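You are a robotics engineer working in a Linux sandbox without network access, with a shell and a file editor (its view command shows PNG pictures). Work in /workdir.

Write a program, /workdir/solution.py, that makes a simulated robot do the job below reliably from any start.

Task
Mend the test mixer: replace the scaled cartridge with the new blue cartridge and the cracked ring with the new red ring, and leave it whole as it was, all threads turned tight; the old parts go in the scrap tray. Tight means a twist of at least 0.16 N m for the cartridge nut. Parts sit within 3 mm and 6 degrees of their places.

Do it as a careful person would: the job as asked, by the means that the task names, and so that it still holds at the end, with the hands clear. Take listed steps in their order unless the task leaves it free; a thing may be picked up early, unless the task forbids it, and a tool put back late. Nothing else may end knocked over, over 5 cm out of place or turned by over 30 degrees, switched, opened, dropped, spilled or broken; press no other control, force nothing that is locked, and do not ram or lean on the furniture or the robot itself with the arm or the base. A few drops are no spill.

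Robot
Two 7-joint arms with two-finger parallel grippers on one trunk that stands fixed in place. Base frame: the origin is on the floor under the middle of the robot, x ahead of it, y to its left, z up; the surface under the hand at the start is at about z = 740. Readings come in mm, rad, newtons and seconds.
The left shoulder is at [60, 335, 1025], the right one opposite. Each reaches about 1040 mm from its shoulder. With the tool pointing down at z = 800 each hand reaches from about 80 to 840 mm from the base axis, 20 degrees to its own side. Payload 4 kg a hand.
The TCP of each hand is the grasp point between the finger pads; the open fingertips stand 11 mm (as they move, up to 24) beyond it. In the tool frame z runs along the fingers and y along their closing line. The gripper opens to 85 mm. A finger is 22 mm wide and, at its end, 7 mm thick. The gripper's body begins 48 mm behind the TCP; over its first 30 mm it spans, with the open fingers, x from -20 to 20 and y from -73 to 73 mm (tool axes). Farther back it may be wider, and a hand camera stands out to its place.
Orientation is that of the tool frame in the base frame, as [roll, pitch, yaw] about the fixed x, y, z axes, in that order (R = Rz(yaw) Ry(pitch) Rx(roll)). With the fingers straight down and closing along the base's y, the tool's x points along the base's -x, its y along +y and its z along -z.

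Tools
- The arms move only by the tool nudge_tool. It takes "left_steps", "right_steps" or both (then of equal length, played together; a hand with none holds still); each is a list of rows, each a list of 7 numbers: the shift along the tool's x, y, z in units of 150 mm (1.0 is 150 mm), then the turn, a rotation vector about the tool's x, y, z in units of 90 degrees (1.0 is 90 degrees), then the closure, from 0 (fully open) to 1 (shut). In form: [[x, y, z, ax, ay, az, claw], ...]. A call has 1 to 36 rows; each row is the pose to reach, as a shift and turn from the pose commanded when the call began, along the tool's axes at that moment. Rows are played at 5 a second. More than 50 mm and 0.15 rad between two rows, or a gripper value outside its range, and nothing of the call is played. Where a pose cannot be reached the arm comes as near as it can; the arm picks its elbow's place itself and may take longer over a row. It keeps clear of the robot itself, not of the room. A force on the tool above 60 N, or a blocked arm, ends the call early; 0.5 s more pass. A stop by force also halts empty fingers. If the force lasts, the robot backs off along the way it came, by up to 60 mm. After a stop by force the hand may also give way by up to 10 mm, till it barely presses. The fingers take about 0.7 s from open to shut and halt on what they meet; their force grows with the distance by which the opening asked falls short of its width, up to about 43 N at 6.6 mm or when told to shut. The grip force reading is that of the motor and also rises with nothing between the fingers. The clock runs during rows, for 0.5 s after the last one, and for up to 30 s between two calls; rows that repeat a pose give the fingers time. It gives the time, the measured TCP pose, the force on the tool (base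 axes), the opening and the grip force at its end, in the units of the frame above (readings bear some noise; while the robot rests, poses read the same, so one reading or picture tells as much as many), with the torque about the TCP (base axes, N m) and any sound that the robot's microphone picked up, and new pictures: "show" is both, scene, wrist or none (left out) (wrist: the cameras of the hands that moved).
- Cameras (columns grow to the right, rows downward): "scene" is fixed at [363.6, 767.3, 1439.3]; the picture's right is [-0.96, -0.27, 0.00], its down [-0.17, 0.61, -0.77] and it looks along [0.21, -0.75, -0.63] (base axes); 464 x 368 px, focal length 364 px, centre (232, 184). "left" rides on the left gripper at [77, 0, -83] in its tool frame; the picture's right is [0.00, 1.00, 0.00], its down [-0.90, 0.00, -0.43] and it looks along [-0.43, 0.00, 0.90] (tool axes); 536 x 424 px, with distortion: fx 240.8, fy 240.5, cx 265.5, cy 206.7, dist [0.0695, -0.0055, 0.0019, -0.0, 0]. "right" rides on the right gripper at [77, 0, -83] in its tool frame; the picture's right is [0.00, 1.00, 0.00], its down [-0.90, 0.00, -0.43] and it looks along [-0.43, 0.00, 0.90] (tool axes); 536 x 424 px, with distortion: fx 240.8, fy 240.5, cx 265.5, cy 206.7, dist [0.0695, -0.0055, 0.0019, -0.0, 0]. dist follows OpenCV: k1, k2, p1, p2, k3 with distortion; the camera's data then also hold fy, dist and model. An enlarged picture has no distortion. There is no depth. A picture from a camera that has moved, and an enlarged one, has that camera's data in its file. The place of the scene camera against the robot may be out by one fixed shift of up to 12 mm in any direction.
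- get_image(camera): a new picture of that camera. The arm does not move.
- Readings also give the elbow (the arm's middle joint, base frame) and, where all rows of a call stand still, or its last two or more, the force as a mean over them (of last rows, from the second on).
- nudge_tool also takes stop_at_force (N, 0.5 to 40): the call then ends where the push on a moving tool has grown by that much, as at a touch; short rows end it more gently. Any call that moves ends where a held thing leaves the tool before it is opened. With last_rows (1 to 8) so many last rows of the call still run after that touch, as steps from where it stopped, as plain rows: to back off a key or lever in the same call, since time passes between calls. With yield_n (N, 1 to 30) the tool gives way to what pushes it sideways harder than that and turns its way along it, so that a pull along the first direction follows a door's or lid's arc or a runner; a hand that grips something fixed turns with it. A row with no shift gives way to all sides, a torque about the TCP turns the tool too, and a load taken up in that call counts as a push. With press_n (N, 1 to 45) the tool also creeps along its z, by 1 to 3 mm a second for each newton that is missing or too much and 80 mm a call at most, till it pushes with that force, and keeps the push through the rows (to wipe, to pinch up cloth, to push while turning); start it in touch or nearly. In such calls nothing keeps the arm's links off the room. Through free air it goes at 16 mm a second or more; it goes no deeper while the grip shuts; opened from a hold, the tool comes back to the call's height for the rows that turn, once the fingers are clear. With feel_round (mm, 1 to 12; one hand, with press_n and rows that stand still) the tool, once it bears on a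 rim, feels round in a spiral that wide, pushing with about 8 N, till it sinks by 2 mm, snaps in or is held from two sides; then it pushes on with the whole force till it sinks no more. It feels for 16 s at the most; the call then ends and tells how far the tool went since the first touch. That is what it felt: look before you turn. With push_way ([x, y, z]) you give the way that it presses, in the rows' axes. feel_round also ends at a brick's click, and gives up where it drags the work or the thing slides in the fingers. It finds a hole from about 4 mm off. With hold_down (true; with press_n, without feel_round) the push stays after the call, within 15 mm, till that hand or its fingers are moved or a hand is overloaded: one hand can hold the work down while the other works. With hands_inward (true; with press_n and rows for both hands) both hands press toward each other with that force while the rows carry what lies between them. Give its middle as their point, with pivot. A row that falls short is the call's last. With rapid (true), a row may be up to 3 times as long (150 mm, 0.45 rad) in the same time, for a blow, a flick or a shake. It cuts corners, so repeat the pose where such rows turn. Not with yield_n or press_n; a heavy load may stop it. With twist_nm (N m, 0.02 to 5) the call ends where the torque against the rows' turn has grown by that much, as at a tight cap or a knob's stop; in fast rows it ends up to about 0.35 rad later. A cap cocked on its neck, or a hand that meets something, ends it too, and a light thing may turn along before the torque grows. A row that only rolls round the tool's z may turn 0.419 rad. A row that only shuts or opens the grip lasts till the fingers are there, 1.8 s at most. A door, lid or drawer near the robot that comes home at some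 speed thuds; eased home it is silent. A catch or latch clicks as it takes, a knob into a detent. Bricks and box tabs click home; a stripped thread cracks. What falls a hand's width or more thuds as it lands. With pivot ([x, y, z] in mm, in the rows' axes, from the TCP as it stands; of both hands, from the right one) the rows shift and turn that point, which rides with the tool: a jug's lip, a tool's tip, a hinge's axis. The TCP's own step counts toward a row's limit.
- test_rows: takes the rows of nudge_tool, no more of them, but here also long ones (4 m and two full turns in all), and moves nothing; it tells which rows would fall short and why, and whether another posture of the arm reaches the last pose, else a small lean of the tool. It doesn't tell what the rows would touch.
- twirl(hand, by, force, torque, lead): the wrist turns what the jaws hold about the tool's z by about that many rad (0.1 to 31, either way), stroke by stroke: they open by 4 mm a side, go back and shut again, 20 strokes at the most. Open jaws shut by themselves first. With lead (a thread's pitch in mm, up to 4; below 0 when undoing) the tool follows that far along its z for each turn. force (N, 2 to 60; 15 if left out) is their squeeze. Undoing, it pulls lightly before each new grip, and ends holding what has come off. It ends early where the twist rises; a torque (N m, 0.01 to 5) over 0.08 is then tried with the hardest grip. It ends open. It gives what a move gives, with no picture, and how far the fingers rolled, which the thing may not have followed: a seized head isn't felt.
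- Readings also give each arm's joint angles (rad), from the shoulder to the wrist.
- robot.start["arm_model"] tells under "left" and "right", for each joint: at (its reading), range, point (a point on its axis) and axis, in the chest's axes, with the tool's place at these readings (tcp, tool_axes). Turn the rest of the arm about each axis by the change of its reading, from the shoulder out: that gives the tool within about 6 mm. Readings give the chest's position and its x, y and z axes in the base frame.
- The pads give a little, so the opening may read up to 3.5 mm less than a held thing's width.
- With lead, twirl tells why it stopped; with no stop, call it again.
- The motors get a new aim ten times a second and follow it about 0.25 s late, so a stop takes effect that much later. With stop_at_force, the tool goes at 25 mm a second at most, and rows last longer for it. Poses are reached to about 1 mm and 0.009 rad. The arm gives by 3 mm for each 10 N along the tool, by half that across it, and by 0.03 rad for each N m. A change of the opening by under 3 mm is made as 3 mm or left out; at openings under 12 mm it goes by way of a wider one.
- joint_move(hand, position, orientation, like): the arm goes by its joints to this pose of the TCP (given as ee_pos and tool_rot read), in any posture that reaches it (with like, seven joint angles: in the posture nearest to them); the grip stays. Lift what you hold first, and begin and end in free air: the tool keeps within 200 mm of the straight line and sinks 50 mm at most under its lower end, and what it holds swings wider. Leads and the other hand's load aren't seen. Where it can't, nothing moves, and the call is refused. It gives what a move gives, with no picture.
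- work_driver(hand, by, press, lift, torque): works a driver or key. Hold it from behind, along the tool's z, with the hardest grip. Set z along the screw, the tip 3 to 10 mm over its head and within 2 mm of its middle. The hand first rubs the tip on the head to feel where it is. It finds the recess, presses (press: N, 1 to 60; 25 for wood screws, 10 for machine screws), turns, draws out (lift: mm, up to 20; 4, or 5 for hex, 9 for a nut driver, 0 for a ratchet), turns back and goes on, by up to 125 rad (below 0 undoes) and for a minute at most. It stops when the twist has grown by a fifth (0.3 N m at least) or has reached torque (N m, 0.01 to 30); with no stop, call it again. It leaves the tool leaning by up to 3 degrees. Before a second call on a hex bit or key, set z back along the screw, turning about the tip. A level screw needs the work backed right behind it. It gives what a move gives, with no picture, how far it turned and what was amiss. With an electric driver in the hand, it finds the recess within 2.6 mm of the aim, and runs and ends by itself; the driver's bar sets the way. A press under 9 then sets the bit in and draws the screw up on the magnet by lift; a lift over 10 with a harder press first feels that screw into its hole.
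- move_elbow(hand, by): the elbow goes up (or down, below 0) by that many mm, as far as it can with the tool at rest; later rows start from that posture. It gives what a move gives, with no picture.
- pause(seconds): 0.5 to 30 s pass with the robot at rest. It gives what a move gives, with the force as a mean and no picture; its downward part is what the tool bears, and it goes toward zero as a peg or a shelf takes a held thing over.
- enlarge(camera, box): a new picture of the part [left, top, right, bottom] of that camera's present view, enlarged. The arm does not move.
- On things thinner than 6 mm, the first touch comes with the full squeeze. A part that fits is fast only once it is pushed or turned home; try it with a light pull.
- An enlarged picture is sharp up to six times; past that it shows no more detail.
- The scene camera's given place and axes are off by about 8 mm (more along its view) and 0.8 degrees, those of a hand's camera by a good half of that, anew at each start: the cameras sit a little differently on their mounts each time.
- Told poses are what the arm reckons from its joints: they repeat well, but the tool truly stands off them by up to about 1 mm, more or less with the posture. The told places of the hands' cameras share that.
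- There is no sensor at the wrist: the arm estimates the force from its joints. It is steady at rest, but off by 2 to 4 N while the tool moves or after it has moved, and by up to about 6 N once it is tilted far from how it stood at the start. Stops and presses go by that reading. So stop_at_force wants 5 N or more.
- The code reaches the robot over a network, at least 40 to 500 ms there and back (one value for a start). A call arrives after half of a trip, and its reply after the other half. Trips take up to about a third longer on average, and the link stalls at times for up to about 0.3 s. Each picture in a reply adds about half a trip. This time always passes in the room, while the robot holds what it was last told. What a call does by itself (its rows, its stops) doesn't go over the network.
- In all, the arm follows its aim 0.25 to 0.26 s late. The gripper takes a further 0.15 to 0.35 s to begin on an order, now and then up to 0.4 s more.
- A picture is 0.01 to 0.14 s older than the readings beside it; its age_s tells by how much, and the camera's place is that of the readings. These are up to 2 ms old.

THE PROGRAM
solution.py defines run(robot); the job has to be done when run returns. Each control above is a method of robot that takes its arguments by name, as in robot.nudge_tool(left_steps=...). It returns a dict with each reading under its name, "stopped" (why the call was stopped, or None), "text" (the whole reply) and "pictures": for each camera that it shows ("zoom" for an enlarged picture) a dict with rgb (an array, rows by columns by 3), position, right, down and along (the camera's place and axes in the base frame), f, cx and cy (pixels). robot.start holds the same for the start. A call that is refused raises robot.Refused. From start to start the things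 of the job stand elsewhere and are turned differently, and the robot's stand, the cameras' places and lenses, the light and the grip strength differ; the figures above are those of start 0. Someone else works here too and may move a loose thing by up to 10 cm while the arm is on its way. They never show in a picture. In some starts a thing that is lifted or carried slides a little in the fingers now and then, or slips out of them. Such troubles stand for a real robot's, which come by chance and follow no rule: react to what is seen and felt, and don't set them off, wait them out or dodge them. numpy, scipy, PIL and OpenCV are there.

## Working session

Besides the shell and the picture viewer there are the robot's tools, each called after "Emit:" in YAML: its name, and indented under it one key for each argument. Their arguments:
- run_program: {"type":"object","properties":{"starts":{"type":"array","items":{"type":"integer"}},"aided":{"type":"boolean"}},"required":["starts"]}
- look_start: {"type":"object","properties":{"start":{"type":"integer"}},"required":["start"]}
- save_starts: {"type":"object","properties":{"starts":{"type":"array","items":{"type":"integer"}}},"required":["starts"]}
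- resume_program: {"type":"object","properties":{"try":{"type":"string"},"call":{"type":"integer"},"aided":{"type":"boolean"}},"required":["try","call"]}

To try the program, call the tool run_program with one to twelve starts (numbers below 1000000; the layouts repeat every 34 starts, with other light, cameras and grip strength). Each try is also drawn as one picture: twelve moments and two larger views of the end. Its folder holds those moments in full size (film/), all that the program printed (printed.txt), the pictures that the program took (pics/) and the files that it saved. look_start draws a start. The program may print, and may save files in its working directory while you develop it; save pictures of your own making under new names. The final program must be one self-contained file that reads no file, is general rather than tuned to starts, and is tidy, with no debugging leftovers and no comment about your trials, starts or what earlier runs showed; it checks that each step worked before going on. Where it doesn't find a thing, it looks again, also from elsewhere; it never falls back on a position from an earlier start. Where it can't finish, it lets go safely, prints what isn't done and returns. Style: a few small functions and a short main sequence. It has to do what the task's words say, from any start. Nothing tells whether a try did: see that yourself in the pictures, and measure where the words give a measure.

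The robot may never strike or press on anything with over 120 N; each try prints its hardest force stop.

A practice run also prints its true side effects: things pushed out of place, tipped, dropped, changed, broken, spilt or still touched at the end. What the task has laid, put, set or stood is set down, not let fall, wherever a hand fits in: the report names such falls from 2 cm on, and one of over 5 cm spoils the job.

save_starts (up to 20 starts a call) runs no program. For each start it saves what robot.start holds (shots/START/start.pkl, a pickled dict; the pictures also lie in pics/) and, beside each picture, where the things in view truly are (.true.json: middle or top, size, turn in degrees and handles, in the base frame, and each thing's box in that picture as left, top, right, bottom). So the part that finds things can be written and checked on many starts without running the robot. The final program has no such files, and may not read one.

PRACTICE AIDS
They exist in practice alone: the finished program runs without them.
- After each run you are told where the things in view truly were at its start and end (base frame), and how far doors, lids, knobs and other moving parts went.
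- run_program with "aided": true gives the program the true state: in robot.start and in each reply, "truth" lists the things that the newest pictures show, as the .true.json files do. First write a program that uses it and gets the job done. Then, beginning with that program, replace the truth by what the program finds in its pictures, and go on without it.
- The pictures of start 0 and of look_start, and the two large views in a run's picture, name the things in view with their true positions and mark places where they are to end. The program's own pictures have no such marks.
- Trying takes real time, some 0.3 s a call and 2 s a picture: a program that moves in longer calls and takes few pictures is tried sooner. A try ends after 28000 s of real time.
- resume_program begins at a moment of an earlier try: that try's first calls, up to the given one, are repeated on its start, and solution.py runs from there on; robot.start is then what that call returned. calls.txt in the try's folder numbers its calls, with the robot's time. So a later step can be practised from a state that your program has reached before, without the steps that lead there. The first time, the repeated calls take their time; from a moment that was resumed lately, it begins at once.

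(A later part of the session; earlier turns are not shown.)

```bash
cd /workdir/dev; cat p3_hand.py p4_bench.py
```

```text
# ---------------------------------------------------------------- the hands

DOWN = np.diag([-1.0, 1.0, -1.0])  # the tool's axes with the fingers straight down
WRIST, UPPER_ARM, FOREARM, REACH = 309.5, 420.0, 315.0, 726.0
FULL_WIDTH = 85.0


def hand_points(width):
    """Points on the hand's outside at an opening, in the tool frame."""
    half, tip = width / 2, fingertip(width)
    side = np.vstack([lattice([-11, -4, 4, 11], [half, half + 7], [tip]),
                      lattice([-11, 0, 11], [half + 14], [tip - 15]),
                      lattice([-20, 0, 20], [half + 10, half + 22, half + 34], [tip - 40]),
                      lattice([-22, 0, 22], [5, 25, 50, 75], [-46]),
                      lattice([-58, -40, -20, 0, 20, 40], [0, 25, 45], [-65, -120, -180]),
                      lattice([60, 80, 100], [0, 26], [-70, -120]),
                      lattice([60, 84], [25, 48], [-106, -180])])
    return np.vstack([side, side * [1, -1, 1]])


class Hand:
    """One arm with its gripper and camera.

    Its orientations are told by a tilt (a rotation vector from straight down) and a roll (0 with
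    the camera toward the shoulder). The last joint lets the roll run from about 0 to a full turn.
    """

    def __init__(self, robot, side):
        self.robot, self.side, self.sign = robot, side, {"right": 1, "left": -1}[side]
        self.shoulder = np.array([60.0, -335.0 * self.sign, 1025.0])
        self.lens = robot.start["pictures"][side]
        self.gains = table_gains(self.lens["rgb"])
        self.error = np.zeros(6)  # of the camera's mount: shift and turn
        self.opening, self.part, self.grip = FULL_WIDTH, None, None  # grip: the held part's pose in the tool frame
        self.read(robot.start)
        self.mount = compose(invert(self.pose), camera_pose(self.lens))

    def read(self, reply, asked=None):
        rotation = Rotation.from_euler("xyz", reply[f"{self.side}_tool_rot"])
        self.pose = Pose(np.array(reply[f"{self.side}_ee_pos"], float), rotation.as_matrix())
        self.width = reply[f"{self.side}_gripper_width"]
        self.last_joint = reply[f"{self.side}_joint angles"][-1]
        self.stopped = reply["stopped"] or ""
        self.aim = self.pose  # the pose that the arm was last told to take, as far as it is known
        if asked and not self.stopped and gap(asked, self.pose)[0] < 2 and gap(asked, self.pose)[1] < 0.02:
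            slack = Rotation.from_matrix(self.pose.R @ asked.R.T).as_rotvec()
            self.aim = Pose(asked.p + 0.3 * (self.pose.p - asked.p), turn(0.3 * slack) @ asked.R)

    def posed(self, position, tilt, roll):
        yaw = heading(position - self.shoulder) - self.sign * roll
        return Pose(np.asarray(position, float), turn(tilt) @ yawed(yaw) @ DOWN)

    def angles(self, tool):
        """The tilt and roll of a pose of the tool."""
        axis = np.array([tool.R[1, 2], -tool.R[0, 2], 0.0])
        tilt = axis / max(np.linalg.norm(axis), 1e-9) * (np.pi - slant(tool))
        yaw = heading(turn(-tilt) @ -tool.R[:, 0])
        return tilt, self.sign * (heading(tool.p - self.shoulder) - yaw) % (2 * np.pi)

    def stretch(self, tool):
        """The way from the shoulder to the wrist."""
        return tool.p - WRIST * tool.R[:, 2] - self.shoulder

    def strain(self, tool):
        """How awkward a pose of the tool is; infinite where the arm can't take it."""
        way = self.stretch(tool)
        length = np.linalg.norm(way)
        tilt, roll = self.angles(tool)
        if not 300 < length <= REACH or not 0.28 < roll < 2 * np.pi - 0.28:
            return np.inf
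        bend = np.arccos((length ** 2 + FOREARM ** 2 - UPPER_ARM ** 2) / (2 * length * FOREARM))
        rise, bearing = np.arcsin(way[2] / length) - bend, heading(way)
        forearm = [np.cos(rise) * np.cos(bearing), np.cos(rise) * np.sin(bearing), np.sin(rise)]
        if np.arccos(forearm @ tool.R[:, 2]) > 2.0:
            return np.inf
        return 6 * np.linalg.norm(tilt) + 0.1 * abs(roll - 0.7) + length / REACH

    def within_reach(self, tool):
        """A pose of the tool, leant toward the shoulder as far as the arm's length asks for."""
        axis = np.cross(tool.p - self.shoulder, UP)
        for _ in range(80):
            if np.linalg.norm(self.stretch(tool)) > REACH:
                tool = Pose(tool.p, turn(0.01 * axis / np.linalg.norm(axis)) @ tool.R)
        return tool

    def path(self, goal, step):
        """Poses from the tool's own to a goal, rolling the way that the last joint allows."""
        (tilt, roll), (goal_tilt, goal_roll) = self.angles(self.aim), self.angles(goal)
        roll = nearest_angle(roll, np.pi - self.last_joint)
        if not 0.25 < goal_roll < 2 * np.pi - 0.25:
            goal_roll = nearest_angle(goal_roll, np.clip(roll, 1, 2 * np.pi - 1))
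        start, end = np.r_[self.aim.p, tilt, roll], np.r_[goal.p, goal_tilt, goal_roll]
        for count in itertools.count(max(1, int(np.ceil(np.linalg.norm(goal.p - self.aim.p) / step)))):
            poses = [self.within_reach(self.posed(s[:3], s[3:6], s[6])) for s in np.linspace(start, end, count + 1)[1:]]
            if count > 70 or all(gap(a, b)[1] < 0.13 for a, b in zip([self.aim] + poses, poses)):
                return poses

    def play(self, poses, **options):
        """Play poses as rows; tells whether the call ended early."""
        steps = [compose(invert(self.aim), pose) for pose in poses]
        rows = [[*(step.p / 150).tolist(), *(Rotation.from_matrix(step.R).as_rotvec() / (np.pi / 2)).tolist(),
                 float(1 - self.opening / FULL_WIDTH)] for step in steps]
        self.read(self.robot.nudge_tool(**{f"{self.side}_steps": rows}, **options), poses[-1])
        if self.part and ("held thing" in self.stopped or self.width < 2 * self.part.radius - 8):
            self.lose()
        return bool(self.stopped)

    def lose(self):
        part, self.part = self.part, None
        part.pose = Pose(np.r_[place(self.pose, self.grip.p)[:2], TABLE], np.eye(3))
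        raise Trouble(f"the {part.name} slipped out of the fingers")

    def glide(self, goal, step=40.0):
        """Go to a pose through free air."""
        poses = self.path(goal, step)
        for first in range(0, len(poses), 22):
            if self.play(poses[first:first + 22] + poses[-1:] * (first + 22 >= len(poses))):
                raise Trouble(f"the {self.side} arm was stopped: {self.stopped}")
        if gap(self.pose, poses[-1])[0] > 8:
            raise Trouble(f"the {self.side} arm fell short")

    def settle(self, goal):
        """Go to a pose nearby as exactly as the arm can."""
        for _ in range(2):
            shift, angle = gap(self.pose, goal)
            if shift > 0.8 or angle > 0.008:
                self.glide(goal, 15)

    def feel(self, goal, force=7.0):
        """Go slowly to a pose nearby; tells whether a touch ended the move."""
        return self.play(self.path(goal, max(2.5, gap(self.pose, goal)[0] / 30)), stop_at_force=force)

    def set_opening(self, width):
        self.opening = min(width, FULL_WIDTH)
        self.play([self.aim] * 2)

    def roll_to(self, last_joint):
        """Turn about the tool's z till the last joint stands at an angle; returns by how much."""
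        by = self.sign * (self.last_joint - last_joint)
        for _ in range(2):
            turns = np.linspace(0, by / 2, int(abs(by) / 0.76) + 2)[1:]
            if self.play([Pose(self.aim.p, self.aim.R @ yawed(angle)) for angle in turns]):
                raise Trouble(f"the {self.side} hand was stopped: {self.stopped}")
        return by

    def twirl(self, **options):
        """Turn what the jaws hold; tells why that stopped."""
        self.read(self.robot.twirl(hand=self.side, **options))
        return self.stopped

    def look(self, point=None, radius=0.0):
        """A view of a point and what lies within a radius of it; without one, the camera's whole view."""
        size = np.array(self.lens["rgb"].shape[1::-1], float)
        half, middle = size / 2, size / 2
        if point is not None:
            d = place(invert(compose(self.pose, self.mount)), point) - self.error[:3]
            flat = d[:2] / max(d[2], 1.0)
            k1, k2 = self.lens.get("dist", (0, 0))[:2]
            bent = flat * (1 + k1 * (flat @ flat) + k2 * (flat @ flat) ** 2)
            half = size / size[1] * np.clip(self.lens["f"] * radius / max(d[2], 1.0), 36, size[1] / 2)
            middle = np.clip(self.lens["f"] * bent + [self.lens["cx"], self.lens["cy"]], half, size - half)
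        reply = self.robot.enlarge(camera=self.side, box=[int(x) for x in np.r_[middle - half, middle + half]])
        return View(reply["pictures"]["zoom"], self)


# ---------------------------------------------------------------- the bench

PLAY = 20.0  # by which the fingers open wider than a part
LEANS = (0.0, 0.08, -0.08, 0.16, -0.16, 0.24, -0.24, 0.32, -0.32, 0.4, -0.4)
Plan = namedtuple("Plan", "hand grip start end")
CELL, CORNER, CELLS = 2.5, np.array([100.0, -800.0]), (420, 640)  # the map of the table


def tool_for(pose, grip):
    return compose(pose, invert(grip))


def cells(points):
    """The map's row and column for some points."""
    return np.clip(np.round((points[..., :2] - CORNER) / CELL), 0, np.array(CELLS) - 1).astype(np.int32)


def distance_to(mask):
    return np.minimum(cv2.distanceTransform((~mask).astype(np.uint8), cv2.DIST_L2, 5), 1000) * CELL


def widened(heights, by):
    size = 2 * round(by / CELL) + 1
    return cv2.dilate(heights, cv2.getStructuringElement(cv2.MORPH_ELLIPSE, (size, size)))


def depth_in(heights, points):
    """How far the deepest of some points lies under a map of heights."""
    return (heights[tuple(cells(points).T)] - points[:, 2]).max()


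class Bench:
    """What is known of the table and the things on it, and the ways of the hands between them."""

    def __init__(self, robot):
        self.hands = [Hand(robot, "right"), Hand(robot, "left")]
        self.body, self.tray, self.nut, self.shroud, self.lever = Body(), Tray(), nut(), shroud(), Lever()
        self.old_cartridge, self.new_cartridge = cartridge("scaled cartridge", "tan"), cartridge("blue cartridge", "blue")
        self.old_ring, self.new_ring = ring("cracked ring", "brass"), ring("red ring", "red")
        self.things = [self.body, self.old_cartridge, self.new_cartridge, self.nut, self.old_ring, self.new_ring,
                       self.shroud, self.lever, self.tray]
        self.grid = lattice(np.arange(CELLS[0]), np.arange(CELLS[1]), [0]).reshape(*CELLS, 3) * CELL + [*CORNER, TABLE]
        self.seen, self.bare = np.zeros(CELLS, bool), np.zeros(CELLS, bool)
        self.ground = np.full(CELLS, TABLE, np.float32)

    def set_mixer(self, lever):
        """Place the whole mixer by its lever's pose."""
        self.body.pose, self.body.fitted = lifted(lever, -self.lever.seat), True
        for part in (self.old_cartridge, self.nut, self.old_ring, self.shroud, self.lever):
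            part.pose, part.fitted = self.seat_of(part), True

    def seat_of(self, part):
        return lifted(self.body.pose, part.seat)

    def chart(self, view):
        """Note where the table is bare. What hides a large part of it, as the card does, counts as a steep ramp."""
        shown = view.shows(self.grid)
        self.seen |= shown
        self.bare |= shown & (view.sample(view.mask("green"), self.grid) > 0.5)
        hidden = ~self.bare & (self.grid[..., 0] > 400)
        bulky = hidden & self.seen & (distance_to(self.seen & (distance_to(~hidden) > 110)) < 150)
        self.ground = (TABLE + bulky * np.minimum(2 * CELL * np.cumsum(bulky, 0), 280)).astype(np.float32)

    def heights(self, without=()):
        """A map of how high things stand on the table."""
        held = [hand.part for hand in self.hands]
        solids = [place(thing.pose, solid) for thing in self.things if thing.pose and thing not in [*without, *held]
                  for solid in thing.solids]
        heights = np.zeros(CELLS, np.float32)
        for solid in sorted(solids, key=lambda points: points[:, 2].max()):
            cv2.fillConvexPoly(heights, cv2.convexHull(cells(solid)[:, ::-1].copy()), solid[:, 2].max())
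        return np.maximum(heights, self.ground)

    def on_mixer(self, pose):
        return apart(pose, self.body.pose) < 15 and pose.p[2] > self.body.pose.p[2] - 10

    def rise(self, part, pose):
        """How far a part goes straight up from a pose before it is free."""
        return part.clear - part.seat if self.on_mixer(pose) else 40.0

    def stances(self, hand, part, grips, spots):
        """For each grip, the best way to hold a part at one of some poses: its cost, and that pose."""
        fitted = [thing for thing in self.things[1:] if thing.fitted and self.on_mixer(spots[0])]
        heights = self.heights(without=[part] + fitted)
        margins = [(widened(heights, margin), price) for margin, price in ((2, np.inf), (8, 3), (16, 1), (28, 0.3))]
        points, rise = hand_points(2 * part.radius + PLAY), self.rise(part, spots[0])
        for grip in grips:
            best = np.inf, None
            for spot in spots:
                tool = tool_for(spot, grip)
                cost = (hand.strain(tool) + hand.strain(lifted(tool, rise))) / 2
                if cost < best[0]:
                    cost += sum(price for margin, price in margins if depth_in(margin, place(tool, points)) > 1.5)
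                    best = min(best, (cost, spot), key=lambda option: option[0])
            yield best

    def plan(self, part, goals=(), hands=None):
        """The best hand and grip to take a part to one of some goals, and the tool's pose at both ends."""
        at_mixer = part.fitted or any(self.on_mixer(goal) for goal in goals)
        grips = list(part.grips([0.0] if part is self.nut and at_mixer else LEANS))
        options = []
        for hand in hands or self.hands:
            starts = list(self.stances(hand, part, grips, part.turns(part.pose)))
            ends = self.stances(hand, part, grips, [pose for goal in goals for pose in part.turns(goal)]) if goals else starts
            options += [(first + last, hand, grip, start, end) for grip, (first, start), (last, end) in zip(grips, starts, ends)]
        cost, hand, grip, start, end = min(options, key=lambda option: option[0])
        if cost == np.inf:
            raise Trouble(f"no hand can take the {part.name} where it has to go")
        return Plan(hand, grip, tool_for(start, grip), tool_for(end, grip))

    def travel(self, hand, goal):
        """Go up, across and down to a pose, clear of all things; the other hand makes room first."""
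        for other in self.hands:
            home = other.posed([330, -430 * other.sign, 1080], np.zeros(3), 0.7)
            if other is not hand and apart(other.pose, home) > 30:
                self.cross(other, home)
        self.cross(hand, hand.within_reach(goal))

    def cross(self, hand, goal):
        points = np.vstack([hand_points(hand.width)] + [place(hand.grip, solid) for solid in (hand.part.solids if hand.part else ())])
        heights = np.maximum(widened(self.heights(), 20) + 12, TABLE + 78)
        level = max(tool.p[2] + depth_in(heights, place(tool, points)) for tool in [hand.pose] + hand.path(goal, 12))
        if level > hand.pose.p[2] + 3:
            hand.glide(lifted(hand.aim, level - hand.aim.p[2]))
        if level > goal.p[2] + 3:
            hand.glide(lifted(goal, level - goal.p[2]))
        hand.glide(goal)

    def free_spots(self, hand, part):
        """Poses for a part on the bare table, the best first: with room round them, and near the mixer."""
        room = distance_to(~self.bare | (self.heights() > TABLE + 1))[::8, ::8]
        spots = self.grid[::8, ::8]
        extent = max(np.hypot(*solid[:, :2].T).max() for solid in part.solids)
        worth = (np.minimum(room - extent, 90) - 0.15 * np.linalg.norm(spots - self.body.pose.p, axis=-1)
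                 - 0.5 * np.maximum(np.abs(np.linalg.norm((spots - hand.shoulder)[..., :2], axis=-1) - 500) - 100, 0))
        order = np.argsort(-worth[room > extent + 20])
        return [Pose(spot, np.eye(3)) for spot in spots[room > extent + 20][order]]
```

```bash
cd /workdir/dev; cat p5_job.py; cat harness.py x2.py
```

```text
# ---------------------------------------------------------------- finding things

STANDING = (5, 5, 1.5, 0.005, 0.005, 0.05)  # how far guesses may be out
ROUGH = (9, 9, 1.5, 0.005, 0.005, 0.2)
SEATED = (2, 2, 4, 0.03, 0.03, 0.05)
HELD = (3, 0.6, 4, 0.005, 0.08, 0.03)
VANTAGES = [(400, -200), (690, -200), (690, 200), (400, 200), (760, 0), (560, -450), (560, 450), (520, 0), (780, -380)]


def sight(hand, thing, guess, spread=STANDING, axes=np.eye(3)):
    """A close look at a thing: its pose near a guess, or None."""
    view = hand.look(place(guess, UP * thing.height / 2), np.hypot(thing.radius, thing.height / 2) + 14)
    return recognise(view, thing, [guess], spread, axes)


def lever_pose(dots):
    R = yawed(heading(dots[1] - dots[0]) - np.pi / 2)
    return Pose(dots.mean(0) - R @ Lever.DOTS.mean(0), R)


def vantage(bench, spot):
    """Bring a hand's camera over a spot of the table; a hand that holds something does so itself."""
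    hand = min(bench.hands, key=lambda h: (h.part is None, np.linalg.norm(h.shoulder[:2] - spot)))
    way = spot - hand.shoulder[:2]
    bench.travel(hand, hand.posed([*(spot + 30 * way / np.linalg.norm(way)), 1060], np.zeros(3), 0.4))
    return hand


def find_lever(bench):
    """The rough pose of the lever on the mixer."""
    top = TABLE + Body.SHOULDER + bench.lever.seat + bench.lever.height
    for hand, x in itertools.product(bench.hands * 2, (560, 480)):
        bench.travel(hand, hand.posed([x, -120 * hand.sign, 1130], np.zeros(3), 0.4))
        for y in (0, -200 * hand.sign):
            view = hand.look(np.array([x + 80, y, top]), 150)
            for dots in view.dot_pairs(top):
                if recognise(hand.look(dots.mean(0), 50), bench.lever, [lever_pose(dots)], (3, 3, 10, 0.01, 0.01, 0.1)):
                    return lever_pose(dots)
    raise Trouble("the mixer is not to be seen")


def calibrate(bench, hand):
    """Work out the error of a camera's mount from views of the lever's dots all round; returns the dots."""
    dots, sightings = place(bench.lever.pose, Lever.DOTS), []
    across = np.cross(dots[0] - hand.shoulder, UP)
    for lean, roll, offset in [(0.15, 0.5, (0, 0, 75)), (0.3, 1.7, (30, 45, 110)), (0.15, 3.2, (20, -20, 75)),
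                               (0.8, 3.0, (10, 30, 130)), (0.75, 1.6, (20, 0, 135)), (0.7, 0.5, (40, 0, 110))]:
        R = hand.posed(dots[0], lean * across / np.linalg.norm(across), roll).R
        bench.travel(hand, Pose(dots.mean(0) - R @ offset, R))
        view = hand.look(dots.mean(0), 45)
        pairs = [pair for pair in view.dot_pairs(dots[0, 2]) if np.linalg.norm(pair - dots) < 55]
        sightings += [(view, view.project(pair)) for pair in pairs[:1]]
    if len(sightings) < 5:
        raise Trouble(f"the {hand.side} camera does not see the lever's dots")

    def misses(x):
        result = [x[:3] / 20, x[3:6] / 0.02]
        for view, pixels in sightings:
            d = place(invert(corrected(view.told, x[:6])), x[6:].reshape(2, 3))
            result.append((d[:, :2] - (pixels - view.centre) / view.f * d[:, 2:]).ravel())
        return np.concatenate(result)

    solved = least_squares(misses, np.r_[np.zeros(6), dots.ravel()], x_scale="jac", loss="soft_l1", f_scale=0.5)
    if np.median(np.abs(solved.fun)) > 0.5:
        raise Trouble(f"the views of the {hand.side} camera do not agree")
    hand.error = solved.x[:6]
    return solved.x[6:].reshape(2, 3)


def guesses(bench, view, thing, spot):
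    """Poses that a thing may have, where its colour shows at a spot."""
    if thing is bench.lever:
        return [lever_pose(dots) for dots in view.dot_pairs(TABLE + thing.height)]
    foot = Pose(np.r_[spot[:2], TABLE], thing.pose.R if thing is bench.tray and thing.pose else np.eye(3))
    return [Pose(foot.p, foot.R @ yawed(a)) for a in (np.arange(-1.5, 1.7, 0.39) if thing is bench.tray else [0])]


def pick_out(bench, hand, view, thing):
    """Look closer at the patches of a thing's colour in a view; tells whether one is the thing."""
    size = np.pi * thing.radius ** 2
    spots = view.blobs(thing.colour, TABLE + 0.6 * thing.height, 0.25 * size, 4 * size)
    spots = sorted(spots, key=lambda spot: np.linalg.norm(spot - (thing.pose or bench.body.pose).p))
    for spot in [spot for spot in spots if spot[0] < 1000 and bench.ground[tuple(cells(spot))] < TABLE + 40][:3]:
        close = hand.look(spot, 1.5 * thing.radius + (55 if thing is bench.lever else 25))
        pose = recognise(close, thing, guesses(bench, close, thing, spot), ROUGH)
        if pose:
            thing.pose, thing.fitted = pose, False
            return True
    return False


def search(bench, thing):
    """Look for a thing from above, first where it was last, then from all over the table."""
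    last = (thing.pose or bench.body.pose).p[:2]
    for spot in [last] + sorted(np.array(VANTAGES, float), key=lambda spot: np.linalg.norm(spot - last)):
        hand = vantage(bench, np.clip(spot, [330, -600], [790, 600]))
        if pick_out(bench, hand, hand.look(), thing):
            return
    raise Trouble(f"the {thing.name} is not to be seen")


def survey(bench):
    """Find the mixer, set the cameras right, map the table, and find the tray and the new parts."""
    bench.set_mixer(find_lever(bench))
    bench.set_mixer(lever_pose(np.mean([calibrate(bench, hand) for hand in bench.hands], 0)))
    wanted = [bench.tray, bench.new_cartridge, bench.new_ring]
    for spot in np.array(VANTAGES[3::-1], float):
        hand = vantage(bench, spot)
        view = hand.look()
        bench.chart(view)
        wanted = [thing for thing in wanted if not pick_out(bench, hand, view, thing)]
    for thing in wanted:
        search(bench, thing)


# ---------------------------------------------------------------- handling parts

def hover(bench, hand, part, tool):
    """Bring the open hand over a part."""
    hand.opening = min(2 * part.radius + PLAY, FULL_WIDTH)
    bench.travel(hand, lifted(tool, part.height - part.tips + 25))


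def reach_for(bench, part, goals, hands):
    """Bring the open fingers round a part, wherever it turns out to be; returns the hand."""
    for _ in range(4):
        plan = bench.plan(part, goals, hands)
        hand, expected = plan.hand, part.pose
        hover(bench, hand, part, plan.start)
        seen = sight(hand, part, expected)
        if not seen:
            search(bench, part)
            continue
        part.pose = seen
        if apart(seen, expected) > 6:
            continue
        tool = Pose(plan.start.p + seen.p - expected.p, plan.start.R)
        hand.settle(lifted(tool, min(part.height - part.tips + 6, 40)))
        blocked = hand.feel(tool) and gap(hand.pose, tool)[0] > 3
        last = None if blocked else sight(hand, part, seen, (3, 3, 1, 0.005, 0.005, 0.03))
        if last and apart(last, seen) < 5:
            part.pose = Pose(np.r_[last.p[:2], seen.p[2]], last.R)
            hand.settle(Pose(tool.p + part.pose.p - seen.p, tool.R))
            return hand
    raise Trouble(f"the fingers do not get round the {part.name}")


def unscrew(hand, nut):
    """Undo the gripped nut, stroke by stroke, till a light pull brings it up."""
    start, turned = hand.aim.p, 0.0
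    while turned < 40:
        turned -= hand.roll_to(2.8 * hand.sign)
        if turned > 19 and not hand.feel(lifted(hand.aim, 8), 12):
            return
        hand.set_opening(2 * nut.radius + 9)
        hand.glide(Pose(start + UP * min(PITCH * turned / (2 * np.pi), 5), hand.aim.R))
        hand.roll_to(-2.8 * hand.sign)
        hand.set_opening(0)
    raise Trouble("the cartridge nut does not come off")


def take(bench, part, goals=(), hands=None):
    """Grip a part so that it can go to one of some goals, and lift it free; returns the hand."""
    hand = reach_for(bench, part, goals, hands)
    hand.set_opening(0)
    if abs(hand.width - 2 * part.radius) > 3.5:
        raise Trouble(f"the fingers missed the {part.name}")
    grip, level = compose(invert(hand.pose), part.pose), hand.aim.p[2]
    if part is bench.nut and part.fitted:
        unscrew(hand, part)
    hand.part, hand.grip, part.fitted = part, Pose(grip.p * [1, 0, 1], grip.R), False
    hand.glide(lifted(hand.aim, bench.rise(part, part.pose) - (hand.aim.p[2] - level)), 8)
    return hand


def bring_over(bench, hand, spots, height):
    """Carry the held part to a height over one of some poses, and see how it sits in the fingers.

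    Returns that pose, and the tool's pose that has the part there.
    """
    (cost, spot), = bench.stances(hand, hand.part, [hand.grip], spots)
    if cost == np.inf:
        raise Trouble(f"the {hand.part.name} can't be brought to its place in this grip")
    bench.travel(hand, lifted(tool_for(spot, hand.grip), height))
    seen = sight(hand, hand.part, compose(hand.pose, hand.grip), HELD, hand.pose.R)
    if not seen:
        raise Trouble(f"the {hand.part.name} does not sit in the fingers as it should")
    hand.grip = compose(invert(hand.pose), seen)
    return spot, tool_for(spot, hand.grip)


def let_go(hand, spread=STANDING):
    """Open the fingers, draw them up and look at the part; returns its pose, or None."""
    part, hand.part = hand.part, None
    part.pose = compose(hand.pose, hand.grip)
    hand.set_opening(2 * part.radius + 14)
    hand.glide(lifted(hand.aim, part.height - part.tips + 22), 15)
    seen = sight(hand, part, part.pose, spread)
    part.pose = seen or part.pose
    return seen


def set_down(hand, tool):
    """Lower the held part till it stands, and let go."""
    part = hand.part
    hand.glide(lifted(tool, 15), 15)
    for _ in range(2):
        if hand.feel(lifted(tool, -6)) and hand.pose.p[2] < tool.p[2] + 3.5:
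            break
    if hand.pose.p[2] > tool.p[2] + 3.5:
        raise Trouble(f"something is in the way under the {part.name}")
    if not let_go(hand):
        raise Trouble(f"the {part.name} does not stand where it was set")


def lay_aside(bench, part):
    """Stand a part on the bare table."""
    hand = next((hand for hand in bench.hands if hand.part is part), None) or take(bench, part)
    spots = [pose for spot in bench.free_spots(hand, part)[:40:8] for pose in spun(spot, 12)]
    if not spots:
        raise Trouble(f"there is no room for the {part.name}")
    set_down(hand, bring_over(bench, hand, spots, 40)[1])


def in_tray(bench, part):
    inside = place(invert(bench.tray.pose), part.pose.p)
    return not part.fitted and (np.abs(inside) < [55, 50, 30]).all()


def tray_spots(bench, part):
    """The two places in the tray, without one that the other old part takes."""
    spots = [Pose(place(bench.tray.pose, [x, 0, Tray.FLOOR]), np.eye(3)) for x in (-25, 25)]
    other = bench.old_ring if part is bench.old_cartridge else bench.old_cartridge
    return [max(spots, key=lambda spot: apart(spot, other.pose))] if in_tray(bench, other) else spots


def scrap(bench, part):
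    """Stand an old part in the tray."""
    tray = bench.tray
    hand = take(bench, part, tray_spots(bench, part))
    for _ in range(3):
        _, tool = bring_over(bench, hand, [pose for spot in tray_spots(bench, part) for pose in spun(spot)], 60)
        before, contents = tray.pose, [old for old in (bench.old_ring, bench.old_cartridge) if old is not part and in_tray(bench, old)]
        seen = sight(hand, tray, tray.pose)
        if seen and apart(seen, before) < 8:
            return set_down(hand, tool)
        search(bench, tray)
        for old in contents:
            old.pose = compose(tray.pose, compose(invert(before), old.pose))
    raise Trouble("the scrap tray does not stay in one place")


def push_home(hand, tool):
    """Lower the held part into its fit, feeling for it where it bears on a rim, and push it home."""
    part, way = hand.part, (hand.pose.R.T @ -UP).tolist()
    entry = part.mouth - part.seat
    if hand.feel(lifted(tool, entry + 3)) and hand.pose.p[2] > tool.p[2] + entry + 6:
        raise Trouble(f"the {part.name} meets something over the mixer")
    hand.settle(lifted(tool, entry + 3))
    hand.feel(lifted(tool, -3), 8)
    if hand.pose.p[2] > tool.p[2] + entry - 3:
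        hand.play([hand.aim] * 2, press_n=max(part.push, 10), feel_round=4, push_way=way)
    hand.play([hand.aim] * 6, press_n=part.push, push_way=way)


def tighten(bench, hand, seat):
    """Turn the nut, which lies on its thread, till it is tight."""
    nut, hand.part = hand.part, None
    nut.pose = compose(hand.pose, hand.grip)
    hand.set_opening(2 * nut.radius + 8)
    upright = hand.posed(np.r_[seat.p[:2], nut.pose.p[2] + nut.tips + fingertip(2 * nut.radius)], np.zeros(3), hand.angles(hand.pose)[1])
    hand.settle(upright)
    for _ in range(3):
        if "torque asked" in hand.twirl(by=28.0, force=25, lead=PITCH, torque=TIGHT):
            hand.part, hand.grip = nut, compose(invert(hand.pose), seat)
            return
    raise Trouble("the cartridge nut does not come tight")


def fit(bench, part, below):
    """Fit a part to the mixer, on top of another, and see that it sits right."""
    if part.fitted:
        lay_aside(bench, part)
    plan = bench.plan(part, [bench.seat_of(part)])
    hand = plan.hand
    hover(bench, hand, part, lifted(plan.end, part.clear - part.seat - part.height))
    base = sight(hand, below, bench.seat_of(below), (2.5, 2.5, 1.5, 0.003, 0.003, 0))
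    if not base:
        raise Trouble(f"the {below.name} does not show where it should be")
    seat = Pose(base.p + UP * (part.seat - below.seat), bench.body.pose.R)
    take(bench, part, [seat], [hand])
    seat, tool = bring_over(bench, hand, part.turns(seat), part.clear - part.seat)
    hand.settle(lifted(tool, part.clear - part.seat))
    push_home(hand, tool)
    part.fitted = True
    if part is bench.nut:
        tighten(bench, hand, seat)
    seen = let_go(hand, SEATED)
    if not seen or gap(seen, seat)[0] > 2.2 or slant(seen) > 0.07 or (part is bench.lever and gap(seen, seat)[1] > 0.08):
        raise Trouble(f"the {part.name} does not sit right")


# ---------------------------------------------------------------- the job

def make_safe(bench):
    """Stand what a hand holds on the table, and bring the open hands up."""
    for hand in bench.hands:
        if hand.part:
            hand.part.fitted = False
            hand.glide(lifted(hand.pose, bench.rise(hand.part, compose(hand.pose, hand.grip))), 8)
            lay_aside(bench, hand.part)
        elif hand.opening == 0:
            hand.set_opening(hand.width + 12)


def attempt(bench, step, *things):
    """Do a step of the job, starting it over where it goes wrong."""
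    for _ in range(TRIES):
        try:
            make_safe(bench)
            return step(bench, *things)
        except Trouble as trouble:
            print(f"Trouble: {trouble}.")
    raise Trouble("it went wrong too often")


def run(robot):
    bench = Bench(robot)
    steps = [("find everything", survey),
             ("take the lever off", lay_aside, bench.lever),
             ("take the shroud off", lay_aside, bench.shroud),
             ("put the cracked ring in the tray", scrap, bench.old_ring),
             ("take the nut off", lay_aside, bench.nut),
             ("put the scaled cartridge in the tray", scrap, bench.old_cartridge),
             ("fit the blue cartridge", fit, bench.new_cartridge, bench.body),
             ("screw the nut tight", fit, bench.nut, bench.new_cartridge),
             ("fit the red ring", fit, bench.new_ring, bench.nut),
             ("fit the shroud", fit, bench.shroud, bench.nut),
             ("fit the lever", fit, bench.lever, bench.shroud)]
    try:
        while steps:
            attempt(bench, *steps[0][1:])
            steps.pop(0)
        print("The mixer is mended.")
    except Trouble:
        print("Not done:", "; ".join(step[0] for step in steps))
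    for hand in bench.hands:
        hand.glide(lifted(hand.pose, max(0, 1020 - hand.pose.p[2])))


# ================================================================ dev harness
import pickle, time, traceback, sys
np.set_printoptions(suppress=True, precision=2, linewidth=220)
LOG = {"f": None, "truth": {}, "clock": 0.0, "n": 0, "views": [], "calls": 0}
NAMES = {"lever": "mixer lever", "shroud": "tap shroud"}

def log(*a):
    print(f"[{LOG['calls']:3d} {LOG['clock']:6.1f}]", *a, file=LOG["f"], flush=True)

def true_foot(name):
    t = LOG["truth"].get(NAMES.get(name, name))
    if not t: return None
    c = np.array(t["centre"], float)
    if name == "lever":
        a = np.radians(t["yaw"] - 90); c[:2] -= 34.5 * np.array([np.cos(a), np.sin(a)])
    return np.r_[c[:2], t["foot_top_z"][0], t["tilt"], t["yaw"]]

class Proxy:
    def __init__(s, robot):
        s._r, s.start, s.Refused = robot, robot.start, robot.Refused
        s._note(robot.start)
    def _note(s, r):
        for t in r.get("truth") or []:
            if "centre" in t: LOG["truth"][t["name"]] = t
        LOG["clock"] = r.get("clock", LOG["clock"])
    def __getattr__(s, name):
        def call(**kw):
            r = getattr(s._r, name)(**kw); LOG["calls"] += 1
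            s._note(r)
            if name != "enlarge":
                side = kw.get("hand") or ("left" if "left_steps" in kw else "right")
                rows = kw.get(side + "_steps")
                opts = {k: v for k, v in kw.items() if not k.endswith("steps") and k not in ("push_way", "hand")}
                g = lambda k: np.array(r[f"{side}_{k}"])
                log("   ", name[:5], side[0], len(rows) if rows else "", opts or "", "p", g("ee_pos"), "F", g("wrist_force"), "Tz %.2f" % g("ft_torque")[2], "w", g("gripper_width"), "j7 %.2f" % g("joint angles")[6], ("STOP " + r["stopped"][:110]) if r["stopped"] else "")
                extra = [l for l in r["text"].split("\n") if not any(l.startswith(x) for x in ("left_", "right_", "clock", "chest", "truth", "left joints", "right joints"))]
                if name == "twirl" or "feel_round" in kw or "sound" in r["text"] or "heard" in r["text"]: log("      TEXT", " | ".join(extra)[:500])
            return r
        return call

def traced(name, before=None):
    f = globals()[name]
    def g(*a, **k):
        log(name, *[getattr(x, "name", getattr(x, "side", "")) for x in a if hasattr(x, "name") or hasattr(x, "side")])
        return f(*a, **k)
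    globals()[name] = g
for _n in ("survey", "calibrate", "search", "lay_aside", "scrap", "fit", "take", "bring_over", "set_down", "push_home", "let_go", "tighten", "unscrew"):
    if _n in globals(): traced(_n)

_look = Hand.look
def _look2(self, *a):
    v = _look(self, *a); LOG["n"] += 1; v.n = LOG["n"]; v.side = self.side
    LOG["views"].append(dict(n=v.n, side=self.side, png=cv2.imencode(".png", np.clip(v.rgb / self.gains + .5, 0, 255).astype(np.uint8))[1], gains=self.gains, f=v.f, centre=v.centre,
        told=tuple(v.told), error=self.error.copy(), tool=tuple(v.tool), width=v.width, load=v.load.name if v.load else None, grip=tuple(v.grip) if v.grip else None,
        truth=dict(LOG["truth"]), fits=[], clock=LOG["clock"]))
    return v
Hand.look = _look2

_match, _recognise = match, recognise
def match(view, part, guess, spread, axes=np.eye(3)):
    s, p = _match(view, part, guess, spread, axes)
    view.scores = getattr(view, "scores", []) + [(s, p, guess)]
    return s, p
def recognise(view, part, guesses, spread, axes=np.eye(3)):
    view.scores = []; t0 = time.process_time()
    r = _recognise(view, part, guesses, spread, axes)
    if not view.scores: log("  see", view.n, part.name, "no guess"); return r
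    s, p, g = max(view.scores, key=lambda m: m[0])
    t = true_foot(part.name)
    patch = place(p, part.patch); patch = patch[view.shows(patch)]
    col = view.sample(view.mask(part.colour), patch[None]).mean() if len(patch) else -1
    log("  see", view.n, view.side[0], part.name, "OK" if r else "NO", "score %.2f col %.2f" % (s, col), "p", p.p, "tilt", np.degrees(p.R[:2, 2]), "yaw %.1f" % np.degrees(heading(p.R[:, 0])), "moved", p.p - g.p,
        *(("ERR", p.p - t[:3], "true tilt/yaw", t[3:]) if t is not None else ()), "%.1fs" % (time.process_time() - t0))
    LOG["views"][view.n - 1]["fits"].append(dict(name=part.name, ok=r is not None, score=s, pose=tuple(p), guess=tuple(g), spread=spread, axes=axes, true=t))
    return r

_plan = Bench.plan
def _plan2(self, part, *a):
    t0 = time.process_time(); p = _plan(self, part, *a)
    log("  plan", part.name, p.hand.side, "lean %.2f" % np.arcsin(-p.grip.R[0, 2]), "rolls %.2f %.2f" % (p.hand.angles(p.start)[1], p.hand.angles(p.end)[1]), p.start.p, p.end.p, "%.1fs" % (time.process_time() - t0))
    return p
Bench.plan = _plan2
_init = Bench.__init__
def _init2(self, robot):
    _init(self, robot); LOG["bench"] = self
Bench.__init__ = _init2
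_tinit = Trouble.__init__
def _tinit2(self, *a):
    _tinit(self, *a); log("TROUBLE", *a)
Trouble.__init__ = _tinit2

_run = run
def run(robot):
    LOG["f"] = open("log.txt", "w"); t0 = time.time()
    try:
        _run(Proxy(robot))
    except Exception:
        traceback.print_exc(file=LOG["f"]); print(traceback.format_exc()[-700:])
    b = LOG["bench"]
    log("END errors", *[np.r_[h.error[:3], np.degrees(h.error[3:])] for h in b.hands], "body", b.body.pose and b.body.pose.p, "real %.0f s" % (time.time() - t0), "pics", LOG["n"])
    pickle.dump(LOG["views"], open("views.pkl", "wb"))
    h = np.clip((b.heights() - TABLE), 0, 255).astype(np.uint8)
    cv2.imwrite("map.png", np.dstack([h, b.bare * 90 + h // 2, (~b.seen) * 120 + h // 2]).astype(np.uint8)[::-1, ::-1])


_t = tighten
def tighten(bench, hand, seat):
    _t(bench, hand, seat)
    if abs(hand.robot.start["left_ee_pos"][0] - 407.0) < 0.3:
        hand.part = None
        hand.set_opening(60); hand.roll_to(hand.sign * 2.0); hand.set_opening(0)
        for k in range(40):
            hand.play([Pose(hand.aim.p, hand.aim.R @ yawed(0.04 if k < 25 else 0.1))])
        raise SystemError("torque test over")
```

```bash
cd /workdir; cat dev/vw.py; cat dev/dims2.py; grep -v "^\[.*\]     nudge" runs/015_start0/log.txt | tail -60 | cut -c1-260
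```

```text
import pickle,sys,glob,time,types
exec(''.join(open(f).read() for f in sorted(glob.glob('/workdir/dev/p[1-5]_*.py'))))
from PIL import Image
np.set_printoptions(suppress=True,precision=2,linewidth=220)
def parts():
    return {p.name:p for p in [Body(),Tray(),nut(),shroud(),Lever(),cartridge("scaled cartridge","tan"),cartridge("blue cartridge","blue"),ring("cracked ring","brass"),ring("red ring","red")]}
PARTS=parts()
_c={}
def load(run):
    if run not in _c: _c[run]=pickle.load(open(f'/workdir/runs/{run}/views.pkl','rb'))
    return _c[run]
def mk(d,error=None):
    h=types.SimpleNamespace(gains=d['gains'],error=d['error'] if error is None else error,pose=Pose(*d['tool']),width=d['width'],part=PARTS.get(d['load']),grip=Pose(*d['grip']) if d['grip'] else None)
    R=d['told'][1]
    return View(dict(rgb=cv2.imdecode(d['png'],1),f=d['f'],cx=d['centre'][0],cy=d['centre'][1],position=d['told'][0],right=R[:,0],down=R[:,1],along=R[:,2]),h)
def draw(v,fits,text=''):
    im=np.clip(v.rgb,0,255).astype(np.uint8)
    for name,p,col in fits:
        for u in v.project(place(p,visible_edges(v,PARTS[name],p)[0])): cv2.circle(im,tuple(int(round(x)) for x in u),1,col,-1)
    out=np.zeros((424,536,3),np.uint8); im=im[:424,:536][::-1,::-1]; out[:im.shape[0],:im.shape[1]]=im
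    cv2.putText(out,text,(4,16),0,0.55,(255,255,0),2)
    return out
def sheet(ims,cols=4,out='/tmp/a.png',scale=1):
    ims=list(ims)+[np.zeros_like(ims[0])]*(-len(ims)%cols)
    im=np.vstack([np.hstack(ims[i:i+cols]) for i in range(0,len(ims),cols)])
    Image.fromarray(cv2.resize(im,None,fx=scale,fy=scale,interpolation=cv2.INTER_AREA)).save(out)
if __name__=='__main__':
    ims=[]
    for a in sys.argv[1:]:
        if '_' in a: run=a; continue
        d=load(run)[int(a)-1]; v=mk(d)
        ims.append(draw(v,[(f['name'],Pose(*f['pose']),(255,0,255) if f['ok'] else (255,128,0)) for f in d['fits']],f"{run[4:]} {a} "+' '.join('%.2f'%f['score'] for f in d['fits'])))
    sheet(ims,min(4,len(ims)) if len(ims)!=6 else 3)
import sys; sys.path.insert(0,'/workdir/dev')
from dims import *
INIT={'blue cartridge':([(17.5,3),(17.5,34),(16.5,35.5),(11,35.5),(11,46.8),(9.8,48.2),(4.5,48.2),(4.5,66.4),(3.1,67.8)],0),
 'ring':([(16.9,0.5),(16.8,9.6)],11.3),'cartridge nut':([(24.6,0),(24.5,36)],11.5),'shroud':([(28,0),(28,49.2),(25.5,52)],7.5),
 'lever':([(26,0),(26,22),(24,24.2)],0),'mixer body':([(28,-2),(21.6,-2),(21.5,11),(20.4,12.3)],18.5)}
runs=[r.split('/')[-2] for p in sys.argv[1].split(',') for r in sorted(glob.glob(f'/workdir/runs/{p}*/views.pkl'))]
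data={}
for k,(o,b) in INIT.items():
    names={'ring':['cracked ring','red ring'],'blue cartridge':['blue cartridge','scaled cartridge']}.get(k,[k])
    part=PARTS[names[0]]; part.outline=np.array(o,float); part.bore=b; part.height=part.outline[-1,1]
    it=collect(runs,names); data[k]=(part,it[::max(1,len(it)//30)])
for rnd in range(2):
    res={}
    for k,(part,items) in data.items():
        for it in items:
            s,p=match(it[0],part,it[1],(1.5,1.5,1.5,0,0,0.02 if k=='lever' else 0)); res.setdefault((it[2],it[4]),[]).append((k,p.p[2]-it[1].p[2],s,p.p))
    for k in data:
        e=[(x[1],x[2]) for v in res.values() for x in v if x[0]==k]; print(k,'zerr %.2f +- %.2f score %.2f'%(np.mean(e,0)[0],np.std(e,0)[0],np.mean(e,0)[1]))
    for key,v in res.items():
        print(key,' '.join('%s %.1f'%(k[:6],np.mean([x[1] for x in v if x[0]==k])) for k in data if any(x[0]==k for x in v)), ' | '.join('%s %s'%(k[:6],np.mean([x[3][:2] for x in v if x[0]==k and x[3][2]>840],0)) for k in data if any(x[0]==k and x[3][2]>840 for x in v)))
    if rnd: break
    for k,(part,items) in data.items():
        refit(items,part); print(k)
        for r,z in list(part.outline)+[(part.bore,part.height)]*(part.bore>0): scan(items,part,r,z,0.8,1.25)
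    break
[244  473.1]   see 60 l blue cartridge OK score 0.68 col 0.67 p [ 380.21 -159.88  740.59] tilt [-0.08  0.15] yaw 2.1 moved [-0.32  0.53  0.95] ERR [-0.79  0.12  0.59] true tilt/yaw [  0. 100.] 0.3s
[244  473.1]   plan blue cartridge right lean -0.00 rolls 0.73 0.79 [ 380.15 -159.77  779.79] [629.68   0.46 892.18] 0.1s
[247  482.3]   see 61 r mixer body OK score 0.56 col 1.00 p [630.77   0.36 853.76] tilt [ 0.13 -0.07] yaw -180.0 moved [ 1.09 -0.09  0.78] 0.4s
[247  482.3] take blue cartridge
[247  482.3]   plan blue cartridge right lean -0.00 rolls 0.73 0.79 [ 380.15 -159.77  779.79] [630.77   0.36 892.96] 0.1s
[250  487.4]   see 62 r blue cartridge OK score 0.66 col 0.71 p [ 381.04 -160.16  742.12] tilt [-0.09  0.17] yaw 3.1 moved [ 0.83 -0.29  1.53] ERR [ 0.04 -0.16  2.12] true tilt/yaw [  0. 100.] 0.3s
[253  494.1]   see 63 r blue cartridge OK score 0.62 col 0.67 p [ 380.1  -159.54  741.62] tilt [0.25 0.06] yaw 5.4 moved [-0.94  0.62 -0.5 ] ERR [-0.9   0.46  1.62] true tilt/yaw [  0. 100.] 0.3s
[256  500.6] bring_over right
[260  506.2]   see 64 r blue cartridge OK score 0.58 col 0.67 p [632.3   -0.04 873.39] tilt [-1.07 -0.13] yaw 18.2 moved [ 0.94 -0.1  -0.53] ERR [-0.7  -0.04  2.39] true tilt/yaw [  0. 110.] 0.3s
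[261  508.1] push_home right
[265  515.1] let_go right
[267  519.1] TROUBLE the right arm fell short
[267  519.1] fit blue cartridge mixer body
[267  519.1] lay_aside blue cartridge
[267  519.1] take blue cartridge
[267  519.1]   plan blue cartridge left lean -0.00 rolls 0.79 0.79 [629.66   0.66 893.18] [629.66   0.66 893.18] 0.1s
[270  527.0]   see 65 l blue cartridge OK score 0.67 col 0.71 p [629.27  -0.05 852.54] tilt [-0.1   0.16] yaw 14.9 moved [-0.63 -0.61 -1.44] ERR [-1.73 -0.05  0.54] true tilt/yaw [  0. 107.] 0.4s
[273  533.8]   see 66 l blue cartridge OK score 0.59 col 0.67 p [628.88   0.04 852.1 ] tilt [0.2  0.16] yaw 17.8 moved [-0.39  0.09 -0.45] ERR [-2.12  0.04  0.1 ] true tilt/yaw [  0. 107.] 0.4s
[276  539.3] bring_over left
[280  544.8]   see 67 l blue cartridge OK score 0.60 col 0.55 p [ 380.56 -158.89  777.88] tilt [-0.06  0.02] yaw 1.8 moved [ 0.42  0.91 -1.66] ERR [-0.44  1.11 -1.12] true tilt/yaw [ 0. 89.] 0.3s
[280  544.8] set_down left
[282  549.9] let_go left
[285  553.6]   see 68 l blue cartridge OK score 0.69 col 0.67 p [ 380.29 -160.71  739.87] tilt [0.12 0.05] yaw 2.2 moved [ 0.05 -0.75  1.19] ERR [-0.71  0.29 -0.13] true tilt/yaw [ 0. 87.] 0.4s
[285  553.6]   plan blue cartridge right lean -0.00 rolls 0.72 0.79 [ 380.38 -160.67  779.07] [629.68   0.46 892.18] 0.1s
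[288  562.8]   see 69 r mixer body OK score 0.56 col 1.00 p [630.93   0.38 854.05] tilt [ 0.14 -0.04] yaw -180.0 moved [ 1.26 -0.08  1.07] 0.4s
[288  562.8] take blue cartridge
[288  562.8]   plan blue cartridge right lean -0.00 rolls 0.72 0.79 [ 380.38 -160.67  779.07] [630.93   0.38 893.25] 0.1s
[291  567.8]   see 70 r blue cartridge OK score 0.68 col 0.71 p [ 380.97 -160.76  741.98] tilt [-0.    0.08] yaw 3.7 moved [ 0.68 -0.05  2.11] ERR [-0.03  0.24  1.98] true tilt/yaw [ 0. 87.] 0.4s
[294  574.3]   see 71 r blue cartridge OK score 0.63 col 0.67 p [ 380.01 -160.49  741.38] tilt [0.22 0.19] yaw 3.4 moved [-0.97  0.27 -0.6 ] ERR [-0.99  0.51  1.38] true tilt/yaw [ 0. 87.] 0.3s
[297  580.7] bring_over right
[300  585.1]   see 72 r blue cartridge OK score 0.59 col 0.70 p [631.57   0.18 874.24] tilt [-0.88 -0.26] yaw 1.1 moved [ 0.72 -0.7  -0.74] ERR [-0.43  0.18  2.24] true tilt/yaw [ 1. 84.] 0.3s
[301  587.0] push_home right
[304  593.5]       TEXT the right tool went since the first touch: [-0.7, -0.7, -12.7] | stopped in row 2 (right hand): it sank and bears again, or is held from two sides; the commanded pose is now the measured one
[305  595.5] let_go right
[307  599.6] TROUBLE the right arm fell short
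[307  599.6] fit blue cartridge mixer body
[307  599.6] lay_aside blue cartridge
[307  599.6] take blue cartridge
[307  599.6]   plan blue cartridge left lean -0.00 rolls 0.79 0.79 [629.36   0.01 892.84] [629.36   0.01 892.84] 0.1s
[310  607.5]   see 73 l blue cartridge OK score 0.68 col 0.71 p [629.11  -0.11 852.63] tilt [-0.08 -0.03] yaw 1.8 moved [-0.7  -0.04 -1.01] ERR [-0.89 -0.11  0.63] true tilt/yaw [ 0. 83.] 0.3s
[313  614.0]   see 74 l blue cartridge OK score 0.61 col 0.67 p [629.05  -0.36 851.7 ] tilt [0.17 0.24] yaw 2.0 moved [-0.06 -0.25 -0.93] ERR [-0.95 -0.36 -0.3 ] true tilt/yaw [ 0. 83.] 0.3s
[316  619.4] bring_over left
[320  625.0]   see 75 l blue cartridge OK score 0.56 col 0.67 p [ 379.95 -159.46  778.17] tilt [-0.76 -0.14] yaw -31.9 moved [ 0.43  0.48 -0.96] ERR [-1.05  0.54  0.17] true tilt/yaw [ 1. 51.] 0.3s
[320  625.0] set_down left
[322  630.2] let_go left
[325  633.8]   see 76 l blue cartridge OK score 0.68 col 0.71 p [ 380.27 -159.37  740.4 ] tilt [0.05 0.02] yaw -28.6 moved [-0.38  0.92  0.74] ERR [-1.73  0.63  0.4 ] true tilt/yaw [ 0. 53.] 0.4s
[325  633.8]   plan blue cartridge right lean -0.00 rolls 0.74 0.79 [ 380.3  -159.36  779.6 ] [629.68   0.46 892.18] 0.1s
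[328  643.8]   see 77 r mixer body OK score 0.55 col 1.00 p [630.75   0.36 853.95] tilt [ 0.19 -0.05] yaw -180.0 moved [ 1.07 -0.09  0.97] 0.4s
[328  643.8] take blue cartridge
[328  643.8]   plan blue cartridge right lean -0.00 rolls 0.74 0.79 [ 380.3  -159.36  779.6 ] [630.75   0.36 893.15] 0.1s
[331  649.5]   see 78 r blue cartridge OK score 0.68 col 0.71 p [ 381.32 -159.86  741.84] tilt [-0.04  0.07] yaw -25.2 moved [ 1.05 -0.48  1.44] ERR [-0.68  0.14  1.84] true tilt/yaw [ 0. 53.] 0.4s
[334  656.3]   see 79 r blue cartridge OK score 0.63 col 0.67 p [ 379.94 -159.32  741.71] tilt [ 0.36 -0.03] yaw -24.6 moved [-1.38  0.54 -0.13] ERR [-2.06  0.68  1.71] true tilt/yaw [ 0. 53.] 0.4s
[337  662.0] bring_over right
[341  667.5]   see 80 r blue cartridge OK score 0.53 col 0.67 p [624.96   0.41 874.18] tilt [ 5.52 -0.24] yaw -11.7 moved [-5.58 -0.1   1.03] ERR [-7.04  0.41  3.18] true tilt/yaw [ 0. 63.] 0.3s
[342  669.5] push_home right
[345  684.9]       TEXT the right tool went since the first touch: [-6.2, 0.2, -12.7] | stopped in row 2 (right hand): it sank and bears again, or is held from two sides; the commanded pose is now the measured one
[346  687.0] let_go right
[348  691.0] TROUBLE the right arm fell short
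[348  691.0] TROUBLE it went wrong too often
[350  693.6] END errors [-2.36 -0.07  2.41  0.18 -0.03 -0.08] [-1.93 -0.49 -3.01  0.18  0.18 -0.42] body [629.68   0.46 852.98] real 878 s pics 80
```

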